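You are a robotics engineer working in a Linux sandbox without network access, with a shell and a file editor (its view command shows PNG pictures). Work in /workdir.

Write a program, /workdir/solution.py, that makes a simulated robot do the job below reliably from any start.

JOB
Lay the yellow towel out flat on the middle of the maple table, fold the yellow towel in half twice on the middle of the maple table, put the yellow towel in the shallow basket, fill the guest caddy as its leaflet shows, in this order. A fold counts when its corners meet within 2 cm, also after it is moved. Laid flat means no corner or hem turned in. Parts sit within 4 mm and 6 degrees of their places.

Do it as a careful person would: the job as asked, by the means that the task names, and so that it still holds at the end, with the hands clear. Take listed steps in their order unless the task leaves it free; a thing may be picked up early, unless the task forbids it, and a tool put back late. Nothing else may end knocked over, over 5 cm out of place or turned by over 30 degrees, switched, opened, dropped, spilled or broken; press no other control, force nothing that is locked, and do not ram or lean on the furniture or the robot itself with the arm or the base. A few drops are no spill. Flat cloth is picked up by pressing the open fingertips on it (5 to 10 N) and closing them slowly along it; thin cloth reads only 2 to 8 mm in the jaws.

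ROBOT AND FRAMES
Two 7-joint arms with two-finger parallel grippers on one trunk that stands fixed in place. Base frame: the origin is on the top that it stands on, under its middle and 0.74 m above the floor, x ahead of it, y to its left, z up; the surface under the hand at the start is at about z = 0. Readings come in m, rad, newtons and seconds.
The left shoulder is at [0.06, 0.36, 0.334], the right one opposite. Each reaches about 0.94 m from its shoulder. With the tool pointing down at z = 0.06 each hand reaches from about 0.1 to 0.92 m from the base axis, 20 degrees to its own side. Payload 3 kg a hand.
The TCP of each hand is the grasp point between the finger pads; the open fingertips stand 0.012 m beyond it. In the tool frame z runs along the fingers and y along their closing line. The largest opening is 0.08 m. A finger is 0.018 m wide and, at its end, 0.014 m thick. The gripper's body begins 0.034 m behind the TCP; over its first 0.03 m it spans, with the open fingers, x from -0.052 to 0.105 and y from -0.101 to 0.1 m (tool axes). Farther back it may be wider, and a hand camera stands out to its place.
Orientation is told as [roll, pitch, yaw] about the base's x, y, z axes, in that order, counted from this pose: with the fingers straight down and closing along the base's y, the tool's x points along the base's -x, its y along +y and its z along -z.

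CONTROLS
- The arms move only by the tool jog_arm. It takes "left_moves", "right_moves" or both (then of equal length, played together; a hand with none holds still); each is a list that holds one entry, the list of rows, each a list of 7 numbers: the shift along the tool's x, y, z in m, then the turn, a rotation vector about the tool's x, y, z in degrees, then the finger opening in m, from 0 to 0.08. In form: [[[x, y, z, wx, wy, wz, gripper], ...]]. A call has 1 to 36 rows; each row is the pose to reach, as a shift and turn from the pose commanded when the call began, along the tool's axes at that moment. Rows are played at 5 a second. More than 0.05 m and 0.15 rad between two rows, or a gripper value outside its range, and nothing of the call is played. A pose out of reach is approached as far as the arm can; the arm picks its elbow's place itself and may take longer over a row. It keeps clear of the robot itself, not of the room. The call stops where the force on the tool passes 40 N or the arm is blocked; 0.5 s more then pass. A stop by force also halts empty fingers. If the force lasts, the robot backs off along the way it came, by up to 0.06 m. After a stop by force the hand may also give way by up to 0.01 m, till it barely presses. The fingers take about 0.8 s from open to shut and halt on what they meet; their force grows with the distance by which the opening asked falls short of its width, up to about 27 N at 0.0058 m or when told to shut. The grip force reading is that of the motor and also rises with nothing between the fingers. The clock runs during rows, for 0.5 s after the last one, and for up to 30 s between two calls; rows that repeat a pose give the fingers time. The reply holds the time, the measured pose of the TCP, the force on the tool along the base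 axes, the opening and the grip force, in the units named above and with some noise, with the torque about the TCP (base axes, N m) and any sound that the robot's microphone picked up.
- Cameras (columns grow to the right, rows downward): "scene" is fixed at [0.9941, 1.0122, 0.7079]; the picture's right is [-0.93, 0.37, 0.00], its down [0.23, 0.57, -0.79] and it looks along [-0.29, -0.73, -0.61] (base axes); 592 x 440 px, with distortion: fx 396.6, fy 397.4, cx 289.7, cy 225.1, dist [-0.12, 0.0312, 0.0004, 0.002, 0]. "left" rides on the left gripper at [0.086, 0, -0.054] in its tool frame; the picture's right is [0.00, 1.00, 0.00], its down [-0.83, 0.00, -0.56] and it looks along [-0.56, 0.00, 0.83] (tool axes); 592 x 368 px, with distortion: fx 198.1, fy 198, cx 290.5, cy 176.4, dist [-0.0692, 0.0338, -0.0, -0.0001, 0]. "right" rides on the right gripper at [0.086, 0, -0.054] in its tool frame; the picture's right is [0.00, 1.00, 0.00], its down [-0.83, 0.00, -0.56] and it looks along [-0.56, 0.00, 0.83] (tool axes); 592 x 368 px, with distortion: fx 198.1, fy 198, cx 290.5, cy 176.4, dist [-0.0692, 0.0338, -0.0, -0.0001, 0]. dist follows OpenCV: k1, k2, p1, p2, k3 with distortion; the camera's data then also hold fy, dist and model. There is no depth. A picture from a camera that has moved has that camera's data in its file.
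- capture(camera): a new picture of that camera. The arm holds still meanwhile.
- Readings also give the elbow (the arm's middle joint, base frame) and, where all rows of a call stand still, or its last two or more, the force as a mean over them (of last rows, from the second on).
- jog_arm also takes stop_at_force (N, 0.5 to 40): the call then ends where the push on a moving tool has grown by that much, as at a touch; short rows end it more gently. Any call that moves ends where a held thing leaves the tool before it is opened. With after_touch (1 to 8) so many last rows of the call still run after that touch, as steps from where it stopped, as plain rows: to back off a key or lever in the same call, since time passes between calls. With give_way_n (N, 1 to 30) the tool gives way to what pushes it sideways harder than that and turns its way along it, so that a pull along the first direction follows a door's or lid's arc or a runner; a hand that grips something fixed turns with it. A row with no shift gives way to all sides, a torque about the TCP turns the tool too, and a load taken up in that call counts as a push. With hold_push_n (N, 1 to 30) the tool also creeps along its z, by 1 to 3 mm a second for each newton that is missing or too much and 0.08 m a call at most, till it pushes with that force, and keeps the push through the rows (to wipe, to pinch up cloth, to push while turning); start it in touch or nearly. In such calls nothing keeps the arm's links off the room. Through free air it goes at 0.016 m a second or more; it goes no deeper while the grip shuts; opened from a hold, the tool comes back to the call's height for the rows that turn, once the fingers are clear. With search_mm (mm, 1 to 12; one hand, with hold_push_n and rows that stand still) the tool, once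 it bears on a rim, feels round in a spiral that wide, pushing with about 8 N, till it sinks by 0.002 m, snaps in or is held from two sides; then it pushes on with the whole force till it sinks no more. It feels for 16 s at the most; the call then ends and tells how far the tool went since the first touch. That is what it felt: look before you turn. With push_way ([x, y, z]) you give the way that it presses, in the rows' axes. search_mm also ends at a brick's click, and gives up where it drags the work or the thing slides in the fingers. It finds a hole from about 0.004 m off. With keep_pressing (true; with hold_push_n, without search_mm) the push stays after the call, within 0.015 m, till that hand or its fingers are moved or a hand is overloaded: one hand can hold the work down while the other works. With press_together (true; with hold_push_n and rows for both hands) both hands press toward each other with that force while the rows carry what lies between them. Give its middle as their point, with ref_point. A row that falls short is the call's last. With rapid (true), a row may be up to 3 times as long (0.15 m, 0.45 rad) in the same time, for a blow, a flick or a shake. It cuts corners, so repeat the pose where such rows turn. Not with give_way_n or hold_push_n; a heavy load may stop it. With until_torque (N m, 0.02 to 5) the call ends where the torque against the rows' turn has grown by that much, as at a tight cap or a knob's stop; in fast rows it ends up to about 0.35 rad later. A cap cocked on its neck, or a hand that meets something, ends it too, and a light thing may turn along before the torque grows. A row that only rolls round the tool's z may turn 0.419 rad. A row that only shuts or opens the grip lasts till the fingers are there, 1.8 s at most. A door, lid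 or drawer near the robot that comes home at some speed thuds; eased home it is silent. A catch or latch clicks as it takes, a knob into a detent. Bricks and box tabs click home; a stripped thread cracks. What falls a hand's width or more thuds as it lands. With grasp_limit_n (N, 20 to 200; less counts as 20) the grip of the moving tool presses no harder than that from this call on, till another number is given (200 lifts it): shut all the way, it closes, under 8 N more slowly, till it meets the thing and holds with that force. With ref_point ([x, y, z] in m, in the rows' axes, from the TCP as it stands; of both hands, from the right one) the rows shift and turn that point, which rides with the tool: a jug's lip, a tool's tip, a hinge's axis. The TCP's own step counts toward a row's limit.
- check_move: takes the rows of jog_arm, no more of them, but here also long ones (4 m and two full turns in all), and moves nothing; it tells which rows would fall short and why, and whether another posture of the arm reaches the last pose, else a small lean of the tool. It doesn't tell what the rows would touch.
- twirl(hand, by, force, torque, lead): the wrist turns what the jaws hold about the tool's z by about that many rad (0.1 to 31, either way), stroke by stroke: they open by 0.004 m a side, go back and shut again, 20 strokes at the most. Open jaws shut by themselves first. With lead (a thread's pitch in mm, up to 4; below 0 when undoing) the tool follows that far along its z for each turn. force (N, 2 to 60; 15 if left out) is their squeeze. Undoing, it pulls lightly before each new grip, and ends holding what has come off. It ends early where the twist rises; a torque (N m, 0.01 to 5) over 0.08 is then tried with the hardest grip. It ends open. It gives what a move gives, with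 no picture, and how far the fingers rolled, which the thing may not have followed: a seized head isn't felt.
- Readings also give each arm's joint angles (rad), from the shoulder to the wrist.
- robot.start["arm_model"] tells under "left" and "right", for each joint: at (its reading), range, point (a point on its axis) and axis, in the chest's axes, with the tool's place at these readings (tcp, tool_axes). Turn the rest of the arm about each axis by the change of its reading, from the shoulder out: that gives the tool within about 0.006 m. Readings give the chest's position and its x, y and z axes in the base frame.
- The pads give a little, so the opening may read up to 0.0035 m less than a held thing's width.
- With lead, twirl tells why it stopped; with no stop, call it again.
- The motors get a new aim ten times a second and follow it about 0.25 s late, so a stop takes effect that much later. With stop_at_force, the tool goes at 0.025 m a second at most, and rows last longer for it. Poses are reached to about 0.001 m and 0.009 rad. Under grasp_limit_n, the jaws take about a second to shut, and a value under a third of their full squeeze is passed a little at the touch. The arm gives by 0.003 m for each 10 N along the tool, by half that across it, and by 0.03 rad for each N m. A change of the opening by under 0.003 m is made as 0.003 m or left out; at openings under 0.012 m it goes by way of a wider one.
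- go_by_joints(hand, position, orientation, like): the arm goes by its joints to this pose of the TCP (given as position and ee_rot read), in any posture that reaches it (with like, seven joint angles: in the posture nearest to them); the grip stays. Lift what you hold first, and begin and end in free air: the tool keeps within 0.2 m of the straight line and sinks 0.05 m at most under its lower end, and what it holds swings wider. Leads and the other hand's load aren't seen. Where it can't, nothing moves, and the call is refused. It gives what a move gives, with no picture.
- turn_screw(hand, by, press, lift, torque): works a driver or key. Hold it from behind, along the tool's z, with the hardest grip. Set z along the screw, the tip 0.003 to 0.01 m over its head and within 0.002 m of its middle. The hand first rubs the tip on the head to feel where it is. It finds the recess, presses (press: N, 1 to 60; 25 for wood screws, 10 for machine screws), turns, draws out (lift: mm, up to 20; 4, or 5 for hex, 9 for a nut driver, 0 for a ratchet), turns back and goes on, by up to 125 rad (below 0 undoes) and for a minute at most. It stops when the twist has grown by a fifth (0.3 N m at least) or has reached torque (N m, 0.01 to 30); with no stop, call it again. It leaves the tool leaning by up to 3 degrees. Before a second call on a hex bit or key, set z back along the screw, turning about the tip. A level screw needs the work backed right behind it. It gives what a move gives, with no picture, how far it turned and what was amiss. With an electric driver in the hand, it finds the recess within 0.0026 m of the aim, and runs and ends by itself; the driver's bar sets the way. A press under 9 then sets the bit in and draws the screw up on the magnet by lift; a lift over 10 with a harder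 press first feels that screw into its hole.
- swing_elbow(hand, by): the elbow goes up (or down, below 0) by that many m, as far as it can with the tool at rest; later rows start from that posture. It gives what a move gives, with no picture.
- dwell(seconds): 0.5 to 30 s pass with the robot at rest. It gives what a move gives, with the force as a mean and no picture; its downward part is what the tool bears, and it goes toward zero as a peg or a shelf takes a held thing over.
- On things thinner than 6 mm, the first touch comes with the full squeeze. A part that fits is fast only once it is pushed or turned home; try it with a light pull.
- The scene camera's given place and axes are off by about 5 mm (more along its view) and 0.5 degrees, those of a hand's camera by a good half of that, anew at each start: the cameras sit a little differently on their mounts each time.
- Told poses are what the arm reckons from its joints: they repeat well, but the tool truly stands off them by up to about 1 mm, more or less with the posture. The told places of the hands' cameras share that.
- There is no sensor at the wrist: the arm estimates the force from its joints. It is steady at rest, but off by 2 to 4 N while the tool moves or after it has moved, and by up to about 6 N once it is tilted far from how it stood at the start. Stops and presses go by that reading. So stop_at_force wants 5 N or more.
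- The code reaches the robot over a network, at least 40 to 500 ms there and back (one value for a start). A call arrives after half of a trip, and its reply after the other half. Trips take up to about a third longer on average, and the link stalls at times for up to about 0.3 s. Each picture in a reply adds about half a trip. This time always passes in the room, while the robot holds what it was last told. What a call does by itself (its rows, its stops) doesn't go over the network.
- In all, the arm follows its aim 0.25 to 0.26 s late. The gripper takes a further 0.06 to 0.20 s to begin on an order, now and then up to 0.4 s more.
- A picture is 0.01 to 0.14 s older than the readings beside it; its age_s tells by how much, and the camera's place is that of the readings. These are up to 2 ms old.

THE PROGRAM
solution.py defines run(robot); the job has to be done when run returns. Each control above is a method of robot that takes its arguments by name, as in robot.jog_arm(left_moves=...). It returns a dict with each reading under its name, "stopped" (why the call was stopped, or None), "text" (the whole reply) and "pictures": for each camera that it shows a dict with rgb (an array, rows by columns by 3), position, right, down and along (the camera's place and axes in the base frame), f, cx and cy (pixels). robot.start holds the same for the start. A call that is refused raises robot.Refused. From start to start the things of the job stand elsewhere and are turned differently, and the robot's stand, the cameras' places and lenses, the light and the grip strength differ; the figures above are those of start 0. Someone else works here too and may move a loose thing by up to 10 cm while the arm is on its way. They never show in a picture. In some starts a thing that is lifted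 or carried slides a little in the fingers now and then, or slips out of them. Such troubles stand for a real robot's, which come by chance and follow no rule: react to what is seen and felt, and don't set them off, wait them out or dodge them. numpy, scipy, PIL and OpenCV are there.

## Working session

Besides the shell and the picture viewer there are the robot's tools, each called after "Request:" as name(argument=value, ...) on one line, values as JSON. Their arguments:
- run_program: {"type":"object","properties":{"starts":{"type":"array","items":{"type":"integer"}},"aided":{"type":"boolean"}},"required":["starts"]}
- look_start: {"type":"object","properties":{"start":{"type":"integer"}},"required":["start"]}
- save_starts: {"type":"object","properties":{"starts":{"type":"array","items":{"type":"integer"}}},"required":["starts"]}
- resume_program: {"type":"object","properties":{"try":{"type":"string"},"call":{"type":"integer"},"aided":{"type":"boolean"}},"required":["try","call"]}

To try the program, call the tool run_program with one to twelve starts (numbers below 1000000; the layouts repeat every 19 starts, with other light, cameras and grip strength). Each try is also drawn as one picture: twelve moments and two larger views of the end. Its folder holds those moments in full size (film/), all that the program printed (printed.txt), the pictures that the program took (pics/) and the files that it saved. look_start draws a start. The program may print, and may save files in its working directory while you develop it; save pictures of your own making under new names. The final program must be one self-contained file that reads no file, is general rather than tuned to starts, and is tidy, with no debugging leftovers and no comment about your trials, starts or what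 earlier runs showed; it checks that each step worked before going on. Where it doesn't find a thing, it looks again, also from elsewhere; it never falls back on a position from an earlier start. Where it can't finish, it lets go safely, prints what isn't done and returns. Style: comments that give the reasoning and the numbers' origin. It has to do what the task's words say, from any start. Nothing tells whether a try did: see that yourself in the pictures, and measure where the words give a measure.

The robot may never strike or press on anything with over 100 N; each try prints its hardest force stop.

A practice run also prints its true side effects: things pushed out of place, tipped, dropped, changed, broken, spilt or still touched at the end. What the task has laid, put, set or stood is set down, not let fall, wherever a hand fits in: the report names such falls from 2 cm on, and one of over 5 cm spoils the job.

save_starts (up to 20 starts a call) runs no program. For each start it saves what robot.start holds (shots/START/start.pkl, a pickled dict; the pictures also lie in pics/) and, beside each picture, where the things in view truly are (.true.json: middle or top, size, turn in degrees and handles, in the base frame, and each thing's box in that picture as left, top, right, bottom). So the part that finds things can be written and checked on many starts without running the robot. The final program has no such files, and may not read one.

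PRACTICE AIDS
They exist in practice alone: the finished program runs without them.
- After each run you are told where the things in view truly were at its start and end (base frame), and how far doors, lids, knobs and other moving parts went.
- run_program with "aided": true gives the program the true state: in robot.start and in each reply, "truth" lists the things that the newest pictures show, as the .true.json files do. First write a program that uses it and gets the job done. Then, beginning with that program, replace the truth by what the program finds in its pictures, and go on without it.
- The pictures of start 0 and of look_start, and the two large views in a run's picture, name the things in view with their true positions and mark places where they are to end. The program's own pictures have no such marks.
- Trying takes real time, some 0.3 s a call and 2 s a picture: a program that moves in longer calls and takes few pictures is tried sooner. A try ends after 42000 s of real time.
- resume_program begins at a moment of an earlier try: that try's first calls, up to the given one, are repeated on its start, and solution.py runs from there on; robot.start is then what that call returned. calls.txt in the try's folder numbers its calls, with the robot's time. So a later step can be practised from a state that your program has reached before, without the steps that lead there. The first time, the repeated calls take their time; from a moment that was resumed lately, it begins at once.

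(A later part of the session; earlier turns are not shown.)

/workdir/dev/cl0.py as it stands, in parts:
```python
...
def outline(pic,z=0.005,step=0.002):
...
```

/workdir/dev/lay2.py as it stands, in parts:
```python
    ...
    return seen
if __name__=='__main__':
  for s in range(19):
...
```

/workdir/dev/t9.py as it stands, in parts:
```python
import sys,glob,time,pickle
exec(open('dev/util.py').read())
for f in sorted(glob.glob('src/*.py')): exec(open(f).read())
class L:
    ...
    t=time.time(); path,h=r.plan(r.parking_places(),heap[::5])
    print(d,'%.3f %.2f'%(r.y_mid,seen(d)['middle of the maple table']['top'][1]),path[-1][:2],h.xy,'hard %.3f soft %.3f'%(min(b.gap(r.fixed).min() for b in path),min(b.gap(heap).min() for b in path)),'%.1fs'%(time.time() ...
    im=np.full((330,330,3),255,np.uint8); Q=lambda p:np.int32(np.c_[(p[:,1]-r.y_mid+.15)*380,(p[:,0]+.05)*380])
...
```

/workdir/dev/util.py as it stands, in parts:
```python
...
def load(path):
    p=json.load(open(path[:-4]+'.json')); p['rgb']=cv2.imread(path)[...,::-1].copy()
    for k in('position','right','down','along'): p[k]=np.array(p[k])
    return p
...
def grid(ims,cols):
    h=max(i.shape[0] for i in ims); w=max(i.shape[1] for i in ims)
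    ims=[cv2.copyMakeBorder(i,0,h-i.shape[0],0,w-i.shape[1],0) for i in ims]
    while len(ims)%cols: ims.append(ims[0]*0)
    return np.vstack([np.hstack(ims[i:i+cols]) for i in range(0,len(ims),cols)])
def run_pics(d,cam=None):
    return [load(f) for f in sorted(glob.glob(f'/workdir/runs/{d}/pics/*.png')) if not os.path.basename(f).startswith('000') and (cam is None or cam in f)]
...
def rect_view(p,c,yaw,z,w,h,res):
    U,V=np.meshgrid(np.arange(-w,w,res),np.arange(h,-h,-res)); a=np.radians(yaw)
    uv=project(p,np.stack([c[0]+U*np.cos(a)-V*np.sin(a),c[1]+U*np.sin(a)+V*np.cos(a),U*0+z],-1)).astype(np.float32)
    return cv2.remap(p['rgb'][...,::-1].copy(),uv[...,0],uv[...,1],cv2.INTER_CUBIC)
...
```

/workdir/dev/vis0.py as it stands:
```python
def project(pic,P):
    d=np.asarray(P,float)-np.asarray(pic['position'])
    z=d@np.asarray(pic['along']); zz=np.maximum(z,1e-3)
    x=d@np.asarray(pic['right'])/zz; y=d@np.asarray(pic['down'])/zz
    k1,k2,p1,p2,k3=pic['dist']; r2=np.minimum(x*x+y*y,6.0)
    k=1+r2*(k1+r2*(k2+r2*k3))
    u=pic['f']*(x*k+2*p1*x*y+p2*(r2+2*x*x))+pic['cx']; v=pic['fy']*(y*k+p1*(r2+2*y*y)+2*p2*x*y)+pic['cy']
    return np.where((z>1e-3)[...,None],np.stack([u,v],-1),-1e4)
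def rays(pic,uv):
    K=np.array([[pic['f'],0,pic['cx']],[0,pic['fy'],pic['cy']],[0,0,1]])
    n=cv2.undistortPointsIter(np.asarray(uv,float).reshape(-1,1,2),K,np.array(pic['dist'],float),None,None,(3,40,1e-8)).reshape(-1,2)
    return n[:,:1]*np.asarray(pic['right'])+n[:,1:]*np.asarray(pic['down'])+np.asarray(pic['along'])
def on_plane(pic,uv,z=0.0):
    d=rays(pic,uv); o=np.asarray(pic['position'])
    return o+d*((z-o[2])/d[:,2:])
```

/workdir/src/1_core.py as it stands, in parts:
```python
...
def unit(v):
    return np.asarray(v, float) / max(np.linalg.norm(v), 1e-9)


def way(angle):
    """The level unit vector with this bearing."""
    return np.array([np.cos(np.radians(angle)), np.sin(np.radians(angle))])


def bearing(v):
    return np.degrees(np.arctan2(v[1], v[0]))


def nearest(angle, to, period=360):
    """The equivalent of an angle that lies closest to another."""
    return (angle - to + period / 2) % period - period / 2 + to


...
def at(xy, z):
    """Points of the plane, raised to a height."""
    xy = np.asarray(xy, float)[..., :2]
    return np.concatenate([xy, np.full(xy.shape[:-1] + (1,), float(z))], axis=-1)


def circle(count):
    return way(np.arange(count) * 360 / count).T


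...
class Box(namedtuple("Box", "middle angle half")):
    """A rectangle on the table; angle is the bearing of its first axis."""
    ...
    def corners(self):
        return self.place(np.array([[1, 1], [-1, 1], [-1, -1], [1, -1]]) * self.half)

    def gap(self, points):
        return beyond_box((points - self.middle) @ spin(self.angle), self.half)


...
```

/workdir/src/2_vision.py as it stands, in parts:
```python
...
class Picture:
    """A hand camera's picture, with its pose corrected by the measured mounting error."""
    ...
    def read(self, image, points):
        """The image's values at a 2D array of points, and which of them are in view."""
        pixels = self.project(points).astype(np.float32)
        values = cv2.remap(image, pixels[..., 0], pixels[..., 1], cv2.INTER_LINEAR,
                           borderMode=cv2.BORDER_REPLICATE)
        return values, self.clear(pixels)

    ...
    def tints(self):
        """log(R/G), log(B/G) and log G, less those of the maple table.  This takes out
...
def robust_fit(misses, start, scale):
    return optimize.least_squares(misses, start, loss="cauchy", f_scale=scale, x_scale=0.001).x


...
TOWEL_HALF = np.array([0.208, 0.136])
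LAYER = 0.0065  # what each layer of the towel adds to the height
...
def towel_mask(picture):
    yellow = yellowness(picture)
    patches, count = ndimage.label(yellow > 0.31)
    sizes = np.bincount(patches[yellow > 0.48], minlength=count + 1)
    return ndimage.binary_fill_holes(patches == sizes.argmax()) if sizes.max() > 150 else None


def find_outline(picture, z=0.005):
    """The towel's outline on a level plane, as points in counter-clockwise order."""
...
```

Request:
run_program(starts=[191,198,205,214], aided=true)

```text
start 191: the program ran to its end; ended at 89 s after 44 calls; force stops 0; side effects: none; picture: runs/046_start191/film.png
truly, at the start (base frame, m): yellow towel middle [0.537, 0.279, 0.022], its own corners [[0.521, 0.218, 0.003], [0.447, 0.337, 0.004], [0.51, 0.342, 0.041], [0.593, 0.185, 0.003]], 29% lying open; middle of the maple table top [0.46, 0.28, 0.0], turned 90.0 degrees; towel basket top [0.512, 0.521, 0.008], turned 81.0 degrees; bamboo guest caddy middle [0.651, 0.011, 0.008], turned 82.0 degrees; mini shampoo middle [0.433, -0.015, 0.043], turned 78.0 degrees; mini lotion middle [0.401, -0.168, 0.043], turned 78.0 degrees; mini body wash middle [0.423, -0.064, 0.043], turned 78.0 degrees; votive candle middle [0.412, -0.116, 0.025], turned 78.0 degrees; round guest dish middle [0.498, -0.043, 0.015], turned 78.0 degrees; guest cup middle [0.472, -0.17, 0.039], turned 78.0 degrees; round guest soap middle [0.487, -0.109, 0.015], turned 78.0 degrees; shallow basket middle [0.512, 0.521, 0.023], turned 81.0 degrees; gray toiletry tray middle [0.453, -0.099, 0.007], turned 78.0 degrees; guest caddy leaflet middle [0.201, 0.006, 0.133], turned 78.0 degrees
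truly, at the end (base frame, m): yellow towel middle [0.537, 0.279, 0.022], its own corners [[0.521, 0.218, 0.003], [0.447, 0.337, 0.004], [0.51, 0.342, 0.042], [0.593, 0.185, 0.003]], 29% lying open; middle of the maple table top [0.46, 0.28, 0.0], turned 90.0 degrees; towel basket top [0.501, 0.521, 0.008], turned 78.0 degrees; bamboo guest caddy middle [0.651, 0.011, 0.008], turned 82.0 degrees; mini shampoo middle [0.433, -0.015, 0.043], turned 78.0 degrees; mini lotion middle [0.401, -0.168, 0.043], turned 78.0 degrees; mini body wash middle [0.423, -0.064, 0.043], turned 78.0 degrees; votive candle middle [0.412, -0.116, 0.025], turned 78.0 degrees; round guest dish middle [0.498, -0.043, 0.015], turned 78.0 degrees; guest cup middle [0.472, -0.17, 0.039], turned 78.0 degrees; round guest soap middle [0.487, -0.109, 0.015], turned 78.0 degrees; shallow basket middle [0.501, 0.521, 0.023], turned 78.0 degrees; gray toiletry tray middle [0.453, -0.099, 0.007], turned 78.0 degrees; guest caddy leaflet middle [0.201, 0.006, 0.133], turned 78.0 degrees
t 86.6 242.2

start 198: the program ran to its end; ended at 77 s after 44 calls; force stops 0; side effects: none; picture: runs/046_start198/film.png
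truly, at the start (base frame, m): yellow towel middle [0.537, 0.179, 0.022], its own corners [[0.521, 0.118, 0.003], [0.447, 0.237, 0.004], [0.508, 0.241, 0.041], [0.594, 0.086, 0.003]], 29% lying open; middle of the maple table top [0.46, 0.18, 0.0], turned 90.0 degrees; towel basket top [0.499, 0.412, 0.008], turned 100.0 degrees; bamboo guest caddy middle [0.655, -0.199, 0.008], turned -104.0 degrees; mini shampoo middle [0.421, -0.107, 0.043], turned 82.0 degrees; mini lotion middle [0.4, -0.261, 0.043], turned 82.0 degrees; mini body wash middle [0.414, -0.156, 0.043], turned 82.0 degrees; votive candle middle [0.407, -0.209, 0.025], turned 82.0 degrees; round guest dish middle [0.488, -0.13, 0.015], turned 82.0 degrees; guest cup middle [0.471, -0.259, 0.039], turned 82.0 degrees; round guest soap middle [0.481, -0.196, 0.015], turned 82.0 degrees; gray toiletry tray middle [0.447, -0.189, 0.007], turned 82.0 degrees; shallow basket middle [0.499, 0.412, 0.023], turned 100.0 degrees; guest caddy leaflet middle [0.211, -0.046, 0.133], turned 97.0 degrees; red t-shirt middle [0.347, -0.461, 0.036], its own corners (two of the hem, then the upper outer ends) [[0.426, -0.457, 0.005], [0.354, -0.465, 0.005], [0.298, -0.363, 0.005], [0.402, -0.538, 0.005]], the middle of its top edge [0.263, -0.438, 0.009], 20% lying open; small wash tub middle [0.35, -0.452, 0.023], turned 90.0 degrees
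truly, at the end (base frame, m): yellow towel middle [0.549, 0.18, 0.021], its own corners [[0.521, 0.118, 0.003], [0.452, 0.233, 0.016], [0.564, 0.269, 0.017], [0.594, 0.086, 0.003]], 31% lying open; middle of the maple table top [0.46, 0.18, 0.0], turned 90.0 degrees; towel basket top [0.504, 0.415, 0.008], turned 99.0 degrees; bamboo guest caddy middle [0.655, -0.199, 0.008], turned -104.0 degrees; mini shampoo middle [0.421, -0.107, 0.043], turned 82.0 degrees; mini lotion middle [0.4, -0.261, 0.043], turned 82.0 degrees; mini body wash middle [0.414, -0.156, 0.043], turned 82.0 degrees; votive candle middle [0.407, -0.209, 0.025], turned 82.0 degrees; round guest dish middle [0.488, -0.13, 0.015], turned 82.0 degrees; guest cup middle [0.471, -0.259, 0.039], turned 82.0 degrees; round guest soap middle [0.481, -0.196, 0.015], turned 82.0 degrees; shallow basket middle [0.504, 0.415, 0.023], turned 99.0 degrees; gray toiletry tray middle [0.447, -0.189, 0.007], turned 82.0 degrees; guest caddy leaflet middle [0.211, -0.046, 0.133], turned 97.0 degrees
t 74.7 221.7

start 205: the program ran to its end; ended at 78 s after 44 calls; force stops 0; side effects: none; picture: runs/046_start205/film.png
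truly, at the start (base frame, m): yellow towel middle [0.537, -0.121, 0.022], its own corners [[0.521, -0.182, 0.003], [0.447, -0.063, 0.004], [0.51, -0.058, 0.041], [0.593, -0.215, 0.003]], 29% lying open; middle of the maple table top [0.46, -0.12, 0.0], turned 90.0 degrees; towel basket top [0.512, 0.164, 0.008], turned 80.0 degrees; bamboo guest caddy middle [0.65, -0.441, 0.008], turned 85.0 degrees; mini shampoo middle [0.408, -0.402, 0.043], turned 99.0 degrees; mini lotion middle [0.431, -0.556, 0.043], turned 99.0 degrees; mini body wash middle [0.415, -0.451, 0.043], turned 99.0 degrees; votive candle middle [0.423, -0.504, 0.025], turned 99.0 degrees; round guest dish middle [0.479, -0.405, 0.015], turned 99.0 degrees; guest cup middle [0.499, -0.534, 0.039], turned 99.0 degrees; round guest soap middle [0.491, -0.471, 0.015], turned 99.0 degrees; gray toiletry tray middle [0.456, -0.473, 0.007], turned 99.0 degrees; shallow basket middle [0.512, 0.164, 0.023], turned 80.0 degrees; guest caddy leaflet middle [0.235, -0.405, 0.133], turned 89.0 degrees; red t-shirt middle [0.347, -0.761, 0.036], its own corners (two of the hem, then the upper outer ends) [[0.426, -0.757, 0.005], [0.354, -0.765, 0.005], [0.298, -0.663, 0.005], [0.402, -0.838, 0.005]], the middle of its top edge [0.263, -0.738, 0.009], 20% lying open; small wash tub middle [0.35, -0.752, 0.023], turned 90.0 degrees
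truly, at the end (base frame, m): yellow towel middle [0.537, -0.121, 0.022], its own corners [[0.521, -0.182, 0.003], [0.447, -0.063, 0.004], [0.51, -0.058, 0.041], [0.593, -0.215, 0.003]], 29% lying open; middle of the maple table top [0.46, -0.12, 0.0], turned 90.0 degrees; towel basket top [0.507, 0.161, 0.008], turned 81.0 degrees; bamboo guest caddy middle [0.65, -0.441, 0.008], turned 85.0 degrees; mini shampoo middle [0.408, -0.402, 0.043], turned 99.0 degrees; mini lotion middle [0.431, -0.556, 0.043], turned 99.0 degrees; mini body wash middle [0.415, -0.451, 0.043], turned 99.0 degrees; votive candle middle [0.423, -0.504, 0.025], turned 99.0 degrees; round guest dish middle [0.479, -0.405, 0.015], turned 99.0 degrees; guest cup middle [0.499, -0.534, 0.039], turned 99.0 degrees; round guest soap middle [0.491, -0.471, 0.015], turned 99.0 degrees; gray toiletry tray middle [0.456, -0.473, 0.007], turned 99.0 degrees; shallow basket middle [0.507, 0.161, 0.023], turned 81.0 degrees; guest caddy leaflet middle [0.235, -0.405, 0.133], turned 89.0 degrees
t 76.5 207.2

start 214: the program ran to its end; ended at 82 s after 44 calls; force stops 0; side effects: none; picture: runs/046_start214/film.png
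truly, at the start (base frame, m): yellow towel middle [0.537, 0.329, 0.022], its own corners [[0.521, 0.268, 0.003], [0.447, 0.387, 0.004], [0.51, 0.392, 0.041], [0.593, 0.235, 0.003]], 29% lying open; middle of the maple table top [0.46, 0.33, 0.0], turned 90.0 degrees; towel basket top [0.484, 0.58, 0.008], turned 95.0 degrees; bamboo guest caddy middle [0.635, 0.047, 0.008], turned -103.0 degrees; mini shampoo middle [0.402, 0.048, 0.043], turned 95.0 degrees; mini lotion middle [0.414, -0.107, 0.043], turned 95.0 degrees; mini body wash middle [0.406, -0.002, 0.043], turned 95.0 degrees; votive candle middle [0.41, -0.055, 0.025], turned 95.0 degrees; round guest dish middle [0.473, 0.04, 0.015], turned 95.0 degrees; guest cup middle [0.483, -0.09, 0.039], turned 95.0 degrees; round guest soap middle [0.48, -0.027, 0.015], turned 95.0 degrees; gray toiletry tray middle [0.445, -0.027, 0.007], turned 95.0 degrees; shallow basket middle [0.484, 0.58, 0.023], turned 95.0 degrees; guest caddy leaflet middle [0.198, 0.057, 0.133], turned 85.0 degrees; red t-shirt middle [0.347, -0.311, 0.036], its own corners (two of the hem, then the upper outer ends) [[0.426, -0.307, 0.005], [0.354, -0.315, 0.005], [0.298, -0.213, 0.005], [0.402, -0.388, 0.005]], the middle of its top edge [0.263, -0.288, 0.009], 20% lying open; small wash tub middle [0.35, -0.302, 0.023], turned 90.0 degrees
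truly, at the end (base frame, m): yellow towel middle [0.537, 0.329, 0.022], its own corners [[0.521, 0.268, 0.003], [0.447, 0.387, 0.004], [0.51, 0.392, 0.041], [0.593, 0.235, 0.003]], 29% lying open; middle of the maple table top [0.46, 0.33, 0.0], turned 90.0 degrees; towel basket top [0.484, 0.577, 0.008], turned 97.0 degrees; bamboo guest caddy middle [0.635, 0.047, 0.008], turned -103.0 degrees; mini shampoo middle [0.402, 0.048, 0.043], turned 95.0 degrees; mini lotion middle [0.414, -0.107, 0.043], turned 95.0 degrees; mini body wash middle [0.406, -0.002, 0.043], turned 95.0 degrees; votive candle middle [0.41, -0.055, 0.025], turned 95.0 degrees; round guest dish middle [0.473, 0.04, 0.015], turned 95.0 degrees; guest cup middle [0.483, -0.09, 0.039], turned 95.0 degrees; round guest soap middle [0.48, -0.027, 0.015], turned 95.0 degrees; shallow basket middle [0.484, 0.577, 0.023], turned 97.0 degrees; gray toiletry tray middle [0.445, -0.027, 0.007], turned 95.0 degrees
t 80.4 218.6
```

```bash
cd /workdir; for s in 191 198 205 214; do cut -c1-260 runs/046_start$s/log.txt | sed 's/np.float64//g; s/array//g; s/  */ /g'; echo; done
```

```text
basket merit 1.51 [0.509,0.52] -10
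tray merit 0.73
caddy merit 2.42
room 0.2717 0.738 (([0.509, 0.52 ]), -10.0) (([ 0.453, -0.097]), 79.0) (([0.648, 0.01 ]), 82.0) [0.311,0.723] [0.599,0.971]
basket merit 1.50 [0.509,0.518] -9
plan (([0.509, 0.518]), (-9.0)) (([0.365, 0.595]), (-9.5)) (([0.221, 0.612]), (-90.0)) [0.0,0.112]
slide grip 0.0109 [0.6,0.1,2.4]
slid 0.0112 [1.3,-2.0,2.4]
basket merit 1.21 [0.218,0.6] 92
basket now (([0.218, 0.601]), (-88.0)) 55.2
true [0.221, 0.603, 0.023] 2
basket merit 1.23 [0.22,0.6] 92
plan (([0.22, 0.6 ]), (-88.0)) (([0.365, 0.59 ]), (-29.0)) (([0.509, 0.52 ]), (-10.0)) [0.0,0.112]
slide grip 0.0109 [2.8,0.0,4.2]
slid 0.0109 [-0.4,-1.6,1.2]
basket merit 1.51 [0.499,0.52] -12
basket now (([0.499, 0.52 ]), (-12.0)) 86.6
true [0.501, 0.521, 0.023] 78
t 86.6 242.2

basket merit 1.47 [0.502,0.415] 10
tray merit 0.79
caddy merit 2.20
room 0.1782 0.742 (([0.502, 0.415]), 10.0) (([ 0.448, -0.189]), 82.0) (([ 0.656, -0.199]), -105.0) [0.192,0.632] [0.488,0.904]
basket merit 1.44 [0.503,0.416] 10
plan (([0.503, 0.416]), (10.0)) (([0.332, 0.437]), (-40.0)) (([0.281, 0.458]), (-90.0)) [0.0,0.112]
slide grip 0.0109 [1.0,-1.3,0.7]
slid 0.0109 [-1.9,-0.4,2.1]
basket merit 1.55 [0.279,0.463] 92
basket now (([0.279, 0.463]), (-88.0)) 46.4
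true [0.28, 0.459, 0.023] 1
basket merit 1.54 [0.279,0.462] 92
plan (([0.279, 0.462]), (-88.0)) (([0.331, 0.438]), (-39.0)) (([0.502, 0.415]), (10.0)) [0.0,0.112]
slide grip 0.0109 [1.6,-1.2,3.3]
slid 0.0105 [-2.6,-1.2,0.8]
basket merit 1.47 [0.505,0.417] 9
basket now (([0.505, 0.417]), (9.0)) 74.7
true [0.504, 0.415, 0.023] 99
t 74.7 221.7

basket merit 1.41 [0.51,0.16] -10
tray merit 0.79
caddy merit 2.31
room -0.132 0.74 (([0.51, 0.16]), -10.0) (([ 0.455, -0.473]), 99.0) (([ 0.649, -0.44 ]), 85.0) [0.19,0.426] [0.454,0.634]
basket merit 1.37 [0.51,0.162] -10
plan (([0.51 , 0.162]), (-10.0)) (([0.365, 0.135]), (40.0)) (([0.221, 0.108]), (90.0)) [0.0,-0.112]
slide grip 0.0112 [-2.2,-0.3,1.6]
slid 0.0112 [-0.5,-1.3,4.1]
basket merit 1.24 [0.218,0.11] 88
basket now (([0.218, 0.111]), (88.0)) 47
true [0.222, 0.114, 0.023] 178
basket merit 1.23 [0.218,0.112] 88
plan (([0.218, 0.112]), (88.0)) (([0.364, 0.136]), (39.0)) (([0.51, 0.16]), (-10.0)) [0.0,-0.112]
slide grip 0.0112 [-0.3,-0.7,3.0]
slid 0.0109 [-1.3,0.8,2.0]
basket merit 1.40 [0.506,0.157] -9
basket now (([0.506, 0.157]), (-9.0)) 76.5
true [0.507, 0.161, 0.023] 81
t 76.5 207.2

basket merit 1.51 [0.482,0.575] 5
tray merit 0.77
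caddy merit 1.79
room 0.3189 0.744 (([0.482, 0.575]), 5.0) (([ 0.44 , -0.029]), 94.0) (([0.633, 0.046]), -102.0) [0.19,0.788] [0.406,0.996]
basket merit 1.51 [0.483,0.577] 5
plan (([0.483, 0.577]), (5.0)) (([0.352, 0.568]), (47.5)) (([0.221, 0.619]), (90.0)) [-0.05,-0.112]
slide grip 0.0109 [1.8,-0.9,1.5]
slid 0.0109 [4.9,0.7,5.9]
basket merit 1.37 [0.222,0.615] 90
basket now (([0.222, 0.615]), (90.0)) 49.4
true [0.221, 0.621, 0.023] 179
basket merit 1.40 [0.221,0.616] 90
plan (([0.221, 0.616]), (90.0)) (([0.352, 0.565]), (67.5)) (([0.482, 0.575]), (5.0)) [-0.05,-0.112]
slide grip 0.0109 [1.8,-1.6,6.9]
slid 0.0109 [0.8,-1.3,2.4]
basket merit 1.52 [0.483,0.573] 7
basket now (([0.483, 0.573]), (7.0)) 80.4
true [0.484, 0.577, 0.023] 97
t 80.4 218.6
```

```bash
cd /workdir; cat > dev/t10.py <<'E'
exec(open('dev/util.py').read())
ims=[]
import itertools
for d in ['009_start11','009_start12','009_start18','009_start2','010_start11','011_start11','012_start11']:
    ps=run_pics(d)
    for p in ps:
        if 'position' in p and abs(p['position'][2]-0.30)<0.012 and p['along'][2]<-.9:
            im=rect_view(p,(0.58,p['position'][1]+.03),90,0.008,.30,.18,.0011); cv2.putText(im,d,(3,15),0,.5,(0,0,0)); ims.append(im); break
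cv2.imwrite('v/a.png',grid(ims,3))
E
python3 dev/t10.py
```

```text
(no output)
```

View /workdir/v/a.png

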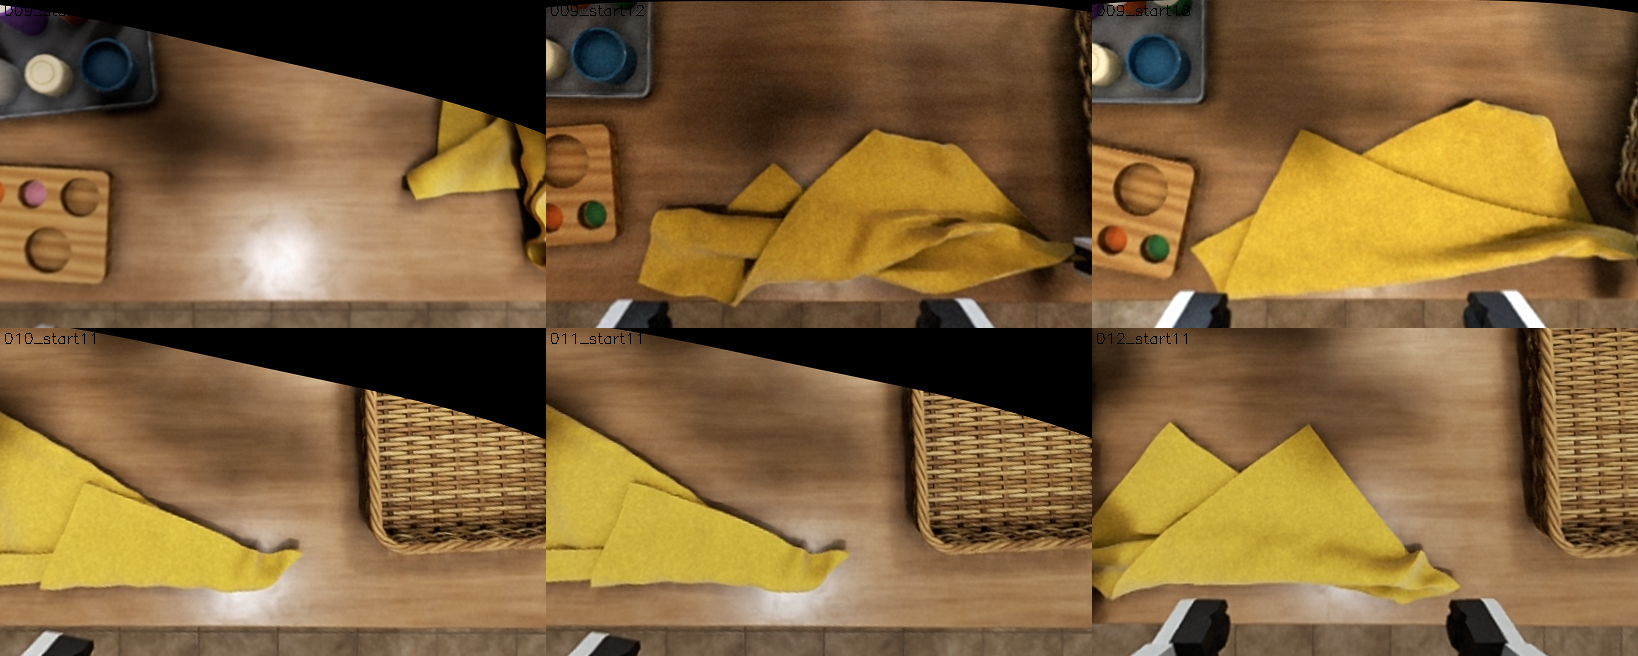

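```bash
cd /workdir; cat >> src/2_vision.py <<'E'


def share_open(outline):
    """How much of the towel's area the outline encloses."""
    return cv2.contourArea(np.float32(outline)) / (4 * TOWEL_HALF.prod())


def depth_in(outline, points):
    contour = np.float32(outline * 1000)
    return np.array([cv2.pointPolygonTest(contour, tuple(p * 1000), True) for p in points]) / 1000


# sides: the directions in which the outline leaves the point, forwards and backwards.
# flaw is 0 for a right angle between straight sides and below 1 for a likely true corner.
Tip = namedtuple("Tip", "xy sides flaw")


def find_tips(outline):
    def opening(steps):
        back, ahead = (np.roll(outline, s, axis=0) - outline for s in (steps, -steps))
        return (bearing(back.T) - bearing(ahead.T)) % 360
    angles, tips = (opening(6) + opening(12)) / 2, []
    for i in np.flatnonzero((angles == ndimage.minimum_filter1d(angles, 15, mode="wrap")) & (angles < 140)):
        legs = [outline[(i + s * np.arange(3, 21)) % len(outline)] for s in (1, -1)]
        sides = [unit(leg[-4:].mean(axis=0) - leg[:4].mean(axis=0)) for leg in legs]
        bend = max(np.abs((leg - leg.mean(axis=0)) @ [-s[1], s[0]]).max() for leg, s in zip(legs, sides))
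        tips.append(Tip(outline[i], sides, abs(np.degrees(np.arccos(sides[0] @ sides[1])) - 88) / 30 + bend / 0.005))
    return tips


def trace_hem(picture, tip, side):
    """Follows the hem that leaves a corner, along the outline and on over other cloth, where
    it throws a thin shadow.  Returns its points and how clear it is, from 0 to 1."""
    along, across = tip.sides[side], way(bearing(tip.sides[side]) + (-90 if side else 90))
    s, t = np.arange(0, 0.46, 0.004), np.arange(-0.07, 0.07, 0.001)
    points = tip.xy + s[:, None, None] * along + t[:, None] * across
    cloth = picture.read(np.float32(towel_mask(picture)), at(points, LAYER))[0]
    light = ndimage.gaussian_filter1d(picture.read(picture.tints(), at(points, LAYER))[0][..., 2], 1, axis=0)

    def beside(values, steps):
        return np.roll(values, -steps, axis=1)
    shadow = (np.minimum(beside(light, 4), beside(light, -5)) - light) * beside(cloth, 4)
    signs = np.maximum(beside(cloth, 3) - beside(cloth, -3), np.clip(shadow / 0.06, 0, 1))
    total, moves = [-np.abs(t) * 1000], []
    for row in signs[1:]:
        options = np.array([beside(total[-1], k) - 0.12 * k * k for k in range(-2, 3)])
        moves.append(options.argmax(axis=0) - 2)
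        total.append(options.max(axis=0) + row - 0.4)
    end, lane = np.unravel_index(np.argmax(total), signs.shape)
    lanes = [lane]
    for move in moves[:end][::-1]:
        lanes.insert(0, (lanes[0] + move[lanes[0]]) % len(t))
    return points[np.arange(end + 1), lanes], signs[np.arange(end + 1), lanes].mean()


def fit_cloth(outline):
    """The rectangle that fits an outline, with its long side first, and the largest distance
    of the outline from it or of its corners from the outline."""
    middle, size, angle = cv2.minAreaRect(np.float32(outline))
    if size[0] < size[1]:
        size, angle = size[::-1], angle + 90

    def unpack(state):
        return Box(state[:2], nearest(np.degrees(state[2]), 90, 180), state[3:])
    box = unpack(robust_fit(lambda state: unpack(state).gap(outline),
                            np.r_[middle, np.radians(angle), np.divide(size, 2)], 0.003))
    return box, max(np.abs(box.gap(outline)).max(), -depth_in(outline, box.corners()).min())
E
cat > dev/t11.py <<'E'
import sys,glob,time,pickle
exec(open('dev/util.py').read())
for f in sorted(glob.glob('src/*.py')): exec(open(f).read())
def show(p,tag,z=.005,res=.0013):
    P=Picture(p,np.zeros(6)); o=find_outline(P,z)
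    if o is None: return np.zeros((10,10,3),np.uint8)
    c=(o.min(0)+o.max(0))/2; c=np.array([np.clip(c[0],.5,.62),c[1]])
    im=rect_view(p,c,90,z,.29,.19,res); Q=lambda q:np.int32(np.c_[(q[:,1]-c[1]+.29)/res,(q[:,0]-c[0]+.19)/res])
    for t in find_tips(o):
        q=tuple(map(int,Q(t.xy[None])[0])); cv2.circle(im,q,3,(0,0,255) if t.flaw<1 else (255,0,0),1)
        if t.flaw<1:
            for k in(0,1):
                pts,cl=trace_hem(P,t,k); L=np.linalg.norm(pts[-1]-pts[0])
                if L>.3:
                    for e in Q(pts)[::4]: cv2.circle(im,tuple(map(int,e)),1,(255,0,255))
                    cv2.putText(im,'%.3f %.2f'%(L,cl),tuple(map(int,Q(pts)[len(pts)//4])),0,.4,(255,255,255))
    b,fl=fit_cloth(o)
    cv2.putText(im,'%s a%.2f %.0fx%.0f f%.0f'%(tag,share_open(o),b.half[0]*2000,b.half[1]*2000,fl*1000),(3,12),0,.42,(255,255,255))
    return im
if __name__=='__main__':
    ims=[]
    for d in ['009_start12','009_start18','009_start2','010_start11','012_start11','013_start11','023_start11','030_start11','037_start11']:
        for p in run_pics(d):
            if 0.15<p['position'][2]<0.38 and p['along'][2]<-.9 and .4<p['position'][0]<.62 and (d[:3]!='009' or abs(p['position'][2]-.3)<.012): ims.append(show(p,d[:3]))
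    cv2.imwrite('v/a.png',grid(ims[:16],4)); print(len(ims))
E
python3 dev/t11.py
```

```text
Traceback (most recent call last):
  File "/workdir/dev/t11.py", line 24, in <module>
    if 0.15<p['position'][2]<0.38 and p['along'][2]<-.9 and .4<p['position'][0]<.62 and (d[:3]!='009' or abs(p['position'][2]-.3)<.012): ims.append(show(p,d[:3]))
                                                                                                                                                    ~~~~^^^^^^^^^
  File "/workdir/dev/t11.py", line 13, in show
    pts,cl=trace_hem(P,t,k); L=np.linalg.norm(pts[-1]-pts[0])
           ~~~~~~~~~^^^^^^^
  File "<string>", line 383, in trace_hem
  File "<string>", line 378, in beside
numpy.exceptions.AxisError: axis 1 is out of bounds for array of dimension 1
```

View /workdir/v/a.png

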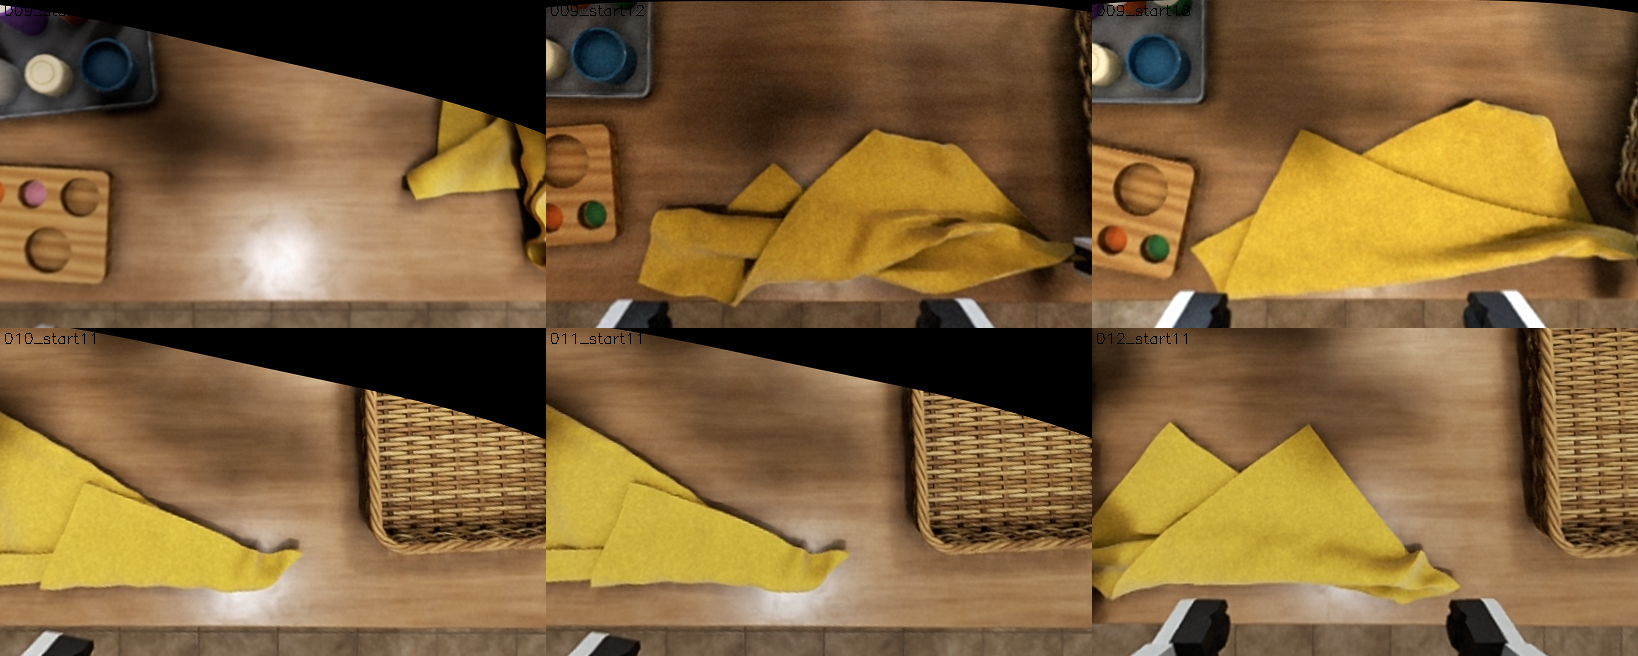

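```bash
cd /workdir; grep -c "def trace_hem" src/2_vision.py; sed -i 's/return np.roll(values, -steps, axis=1)/return np.roll(values, -steps, axis=-1)/' src/2_vision.py; python3 dev/t11.py
```

```text
1
18
```

View /workdir/v/a.png

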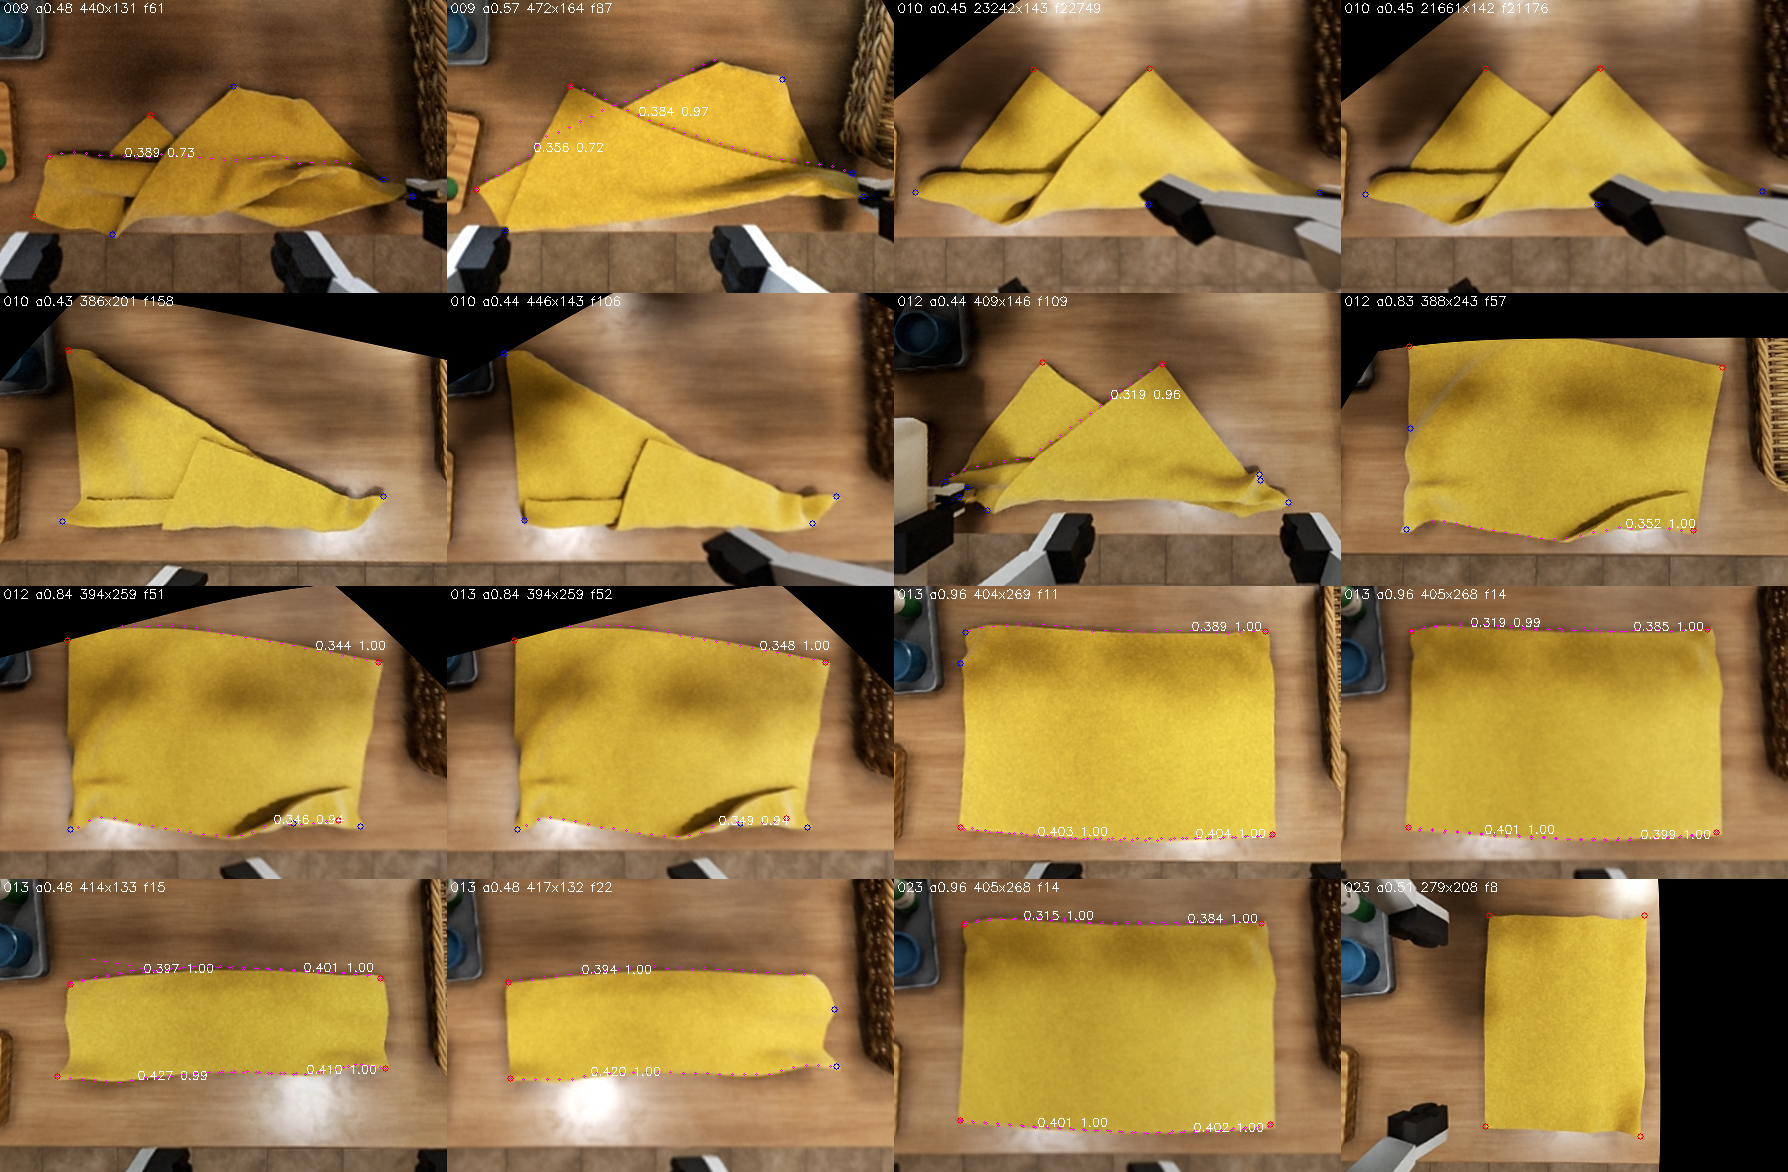

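```bash
cd /workdir; grep -h -E "flat|fold|pinch|lay" runs/013_start11/printed.txt runs/023_start11/printed.txt runs/030_start11/printed.txt runs/037_start11/printed.txt | cut -c1-170; grep -l "" runs/0*/printed.txt | head -0; grep -h -E " (0\.9[5-9]|1\.0) w" runs/0[12]*/printed.txt | cut -c1-130 | sort -u | head
```

```text
pinch t=126/76 [[484,461,2],[447,100,2],[701,68,5],[641,444,9]] 0.85 w 0.0074 0.0044
lay t=135/146 [[435,433,7],[442,81,3],[693,53,6],[702,470,3]] 0.93 w 0.0037 0.0041
flat? t=140/171 [[429,455,3],[431,61,3],[693,54,6],[701,470,3]] 0.98 w 0.0795 0.0799
pinch mid t=156/293 [[450,466,3],[444,57,3],[674,54,7],[682,469,3]] 0.9 w 0.0037 0.0078
lay mid t=163/377 [[517,470,3],[519,61,3],[562,62,3],[559,472,3]] 0.48 w 0.0041 0.0041
fold1? t=169/422 [[511,467,3],[518,61,3],[561,62,3],[556,470,3]] 0.48 w 0.0799 0.0799
pinch t=156/95 [[430,443,3],[429,76,3],[705,76,6],[707,447,3]] 0.91 w 0.0059 0.0041
lay1 t=165/174 [[411,162,4],[410,159,11],[685,155,11],[689,160,5]] 0.48 w 0.0056 0.0041
fold1? t=171/200 [[412,160,4],[411,157,10],[685,153,11],[688,158,4]] 0.49 w 0.0777 0.05
lay2 t=195/93 [[647,145,7],[634,142,3],[637,139,21],[648,146,17]] 0.24 w 0.0074 0.0078
fold2? t=201/120 [[648,145,7],[636,142,3],[641,139,21],[650,146,17]] 0.27 w 0.0795 0.0448
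pinch t=209/202 [[649,167,7],[637,164,3],[641,165,22],[651,168,18]] 0.24 w 0.0092 0.0448
 t=140/2 [[429,455,3],[431,61,3],[693,54,6],[701,470,3]] 0.98 w 0.0795 0.0799
flat? t=140/171 [[429,455,3],[431,61,3],[693,54,6],[701,470,3]] 0.98 w 0.0795 0.0799
```

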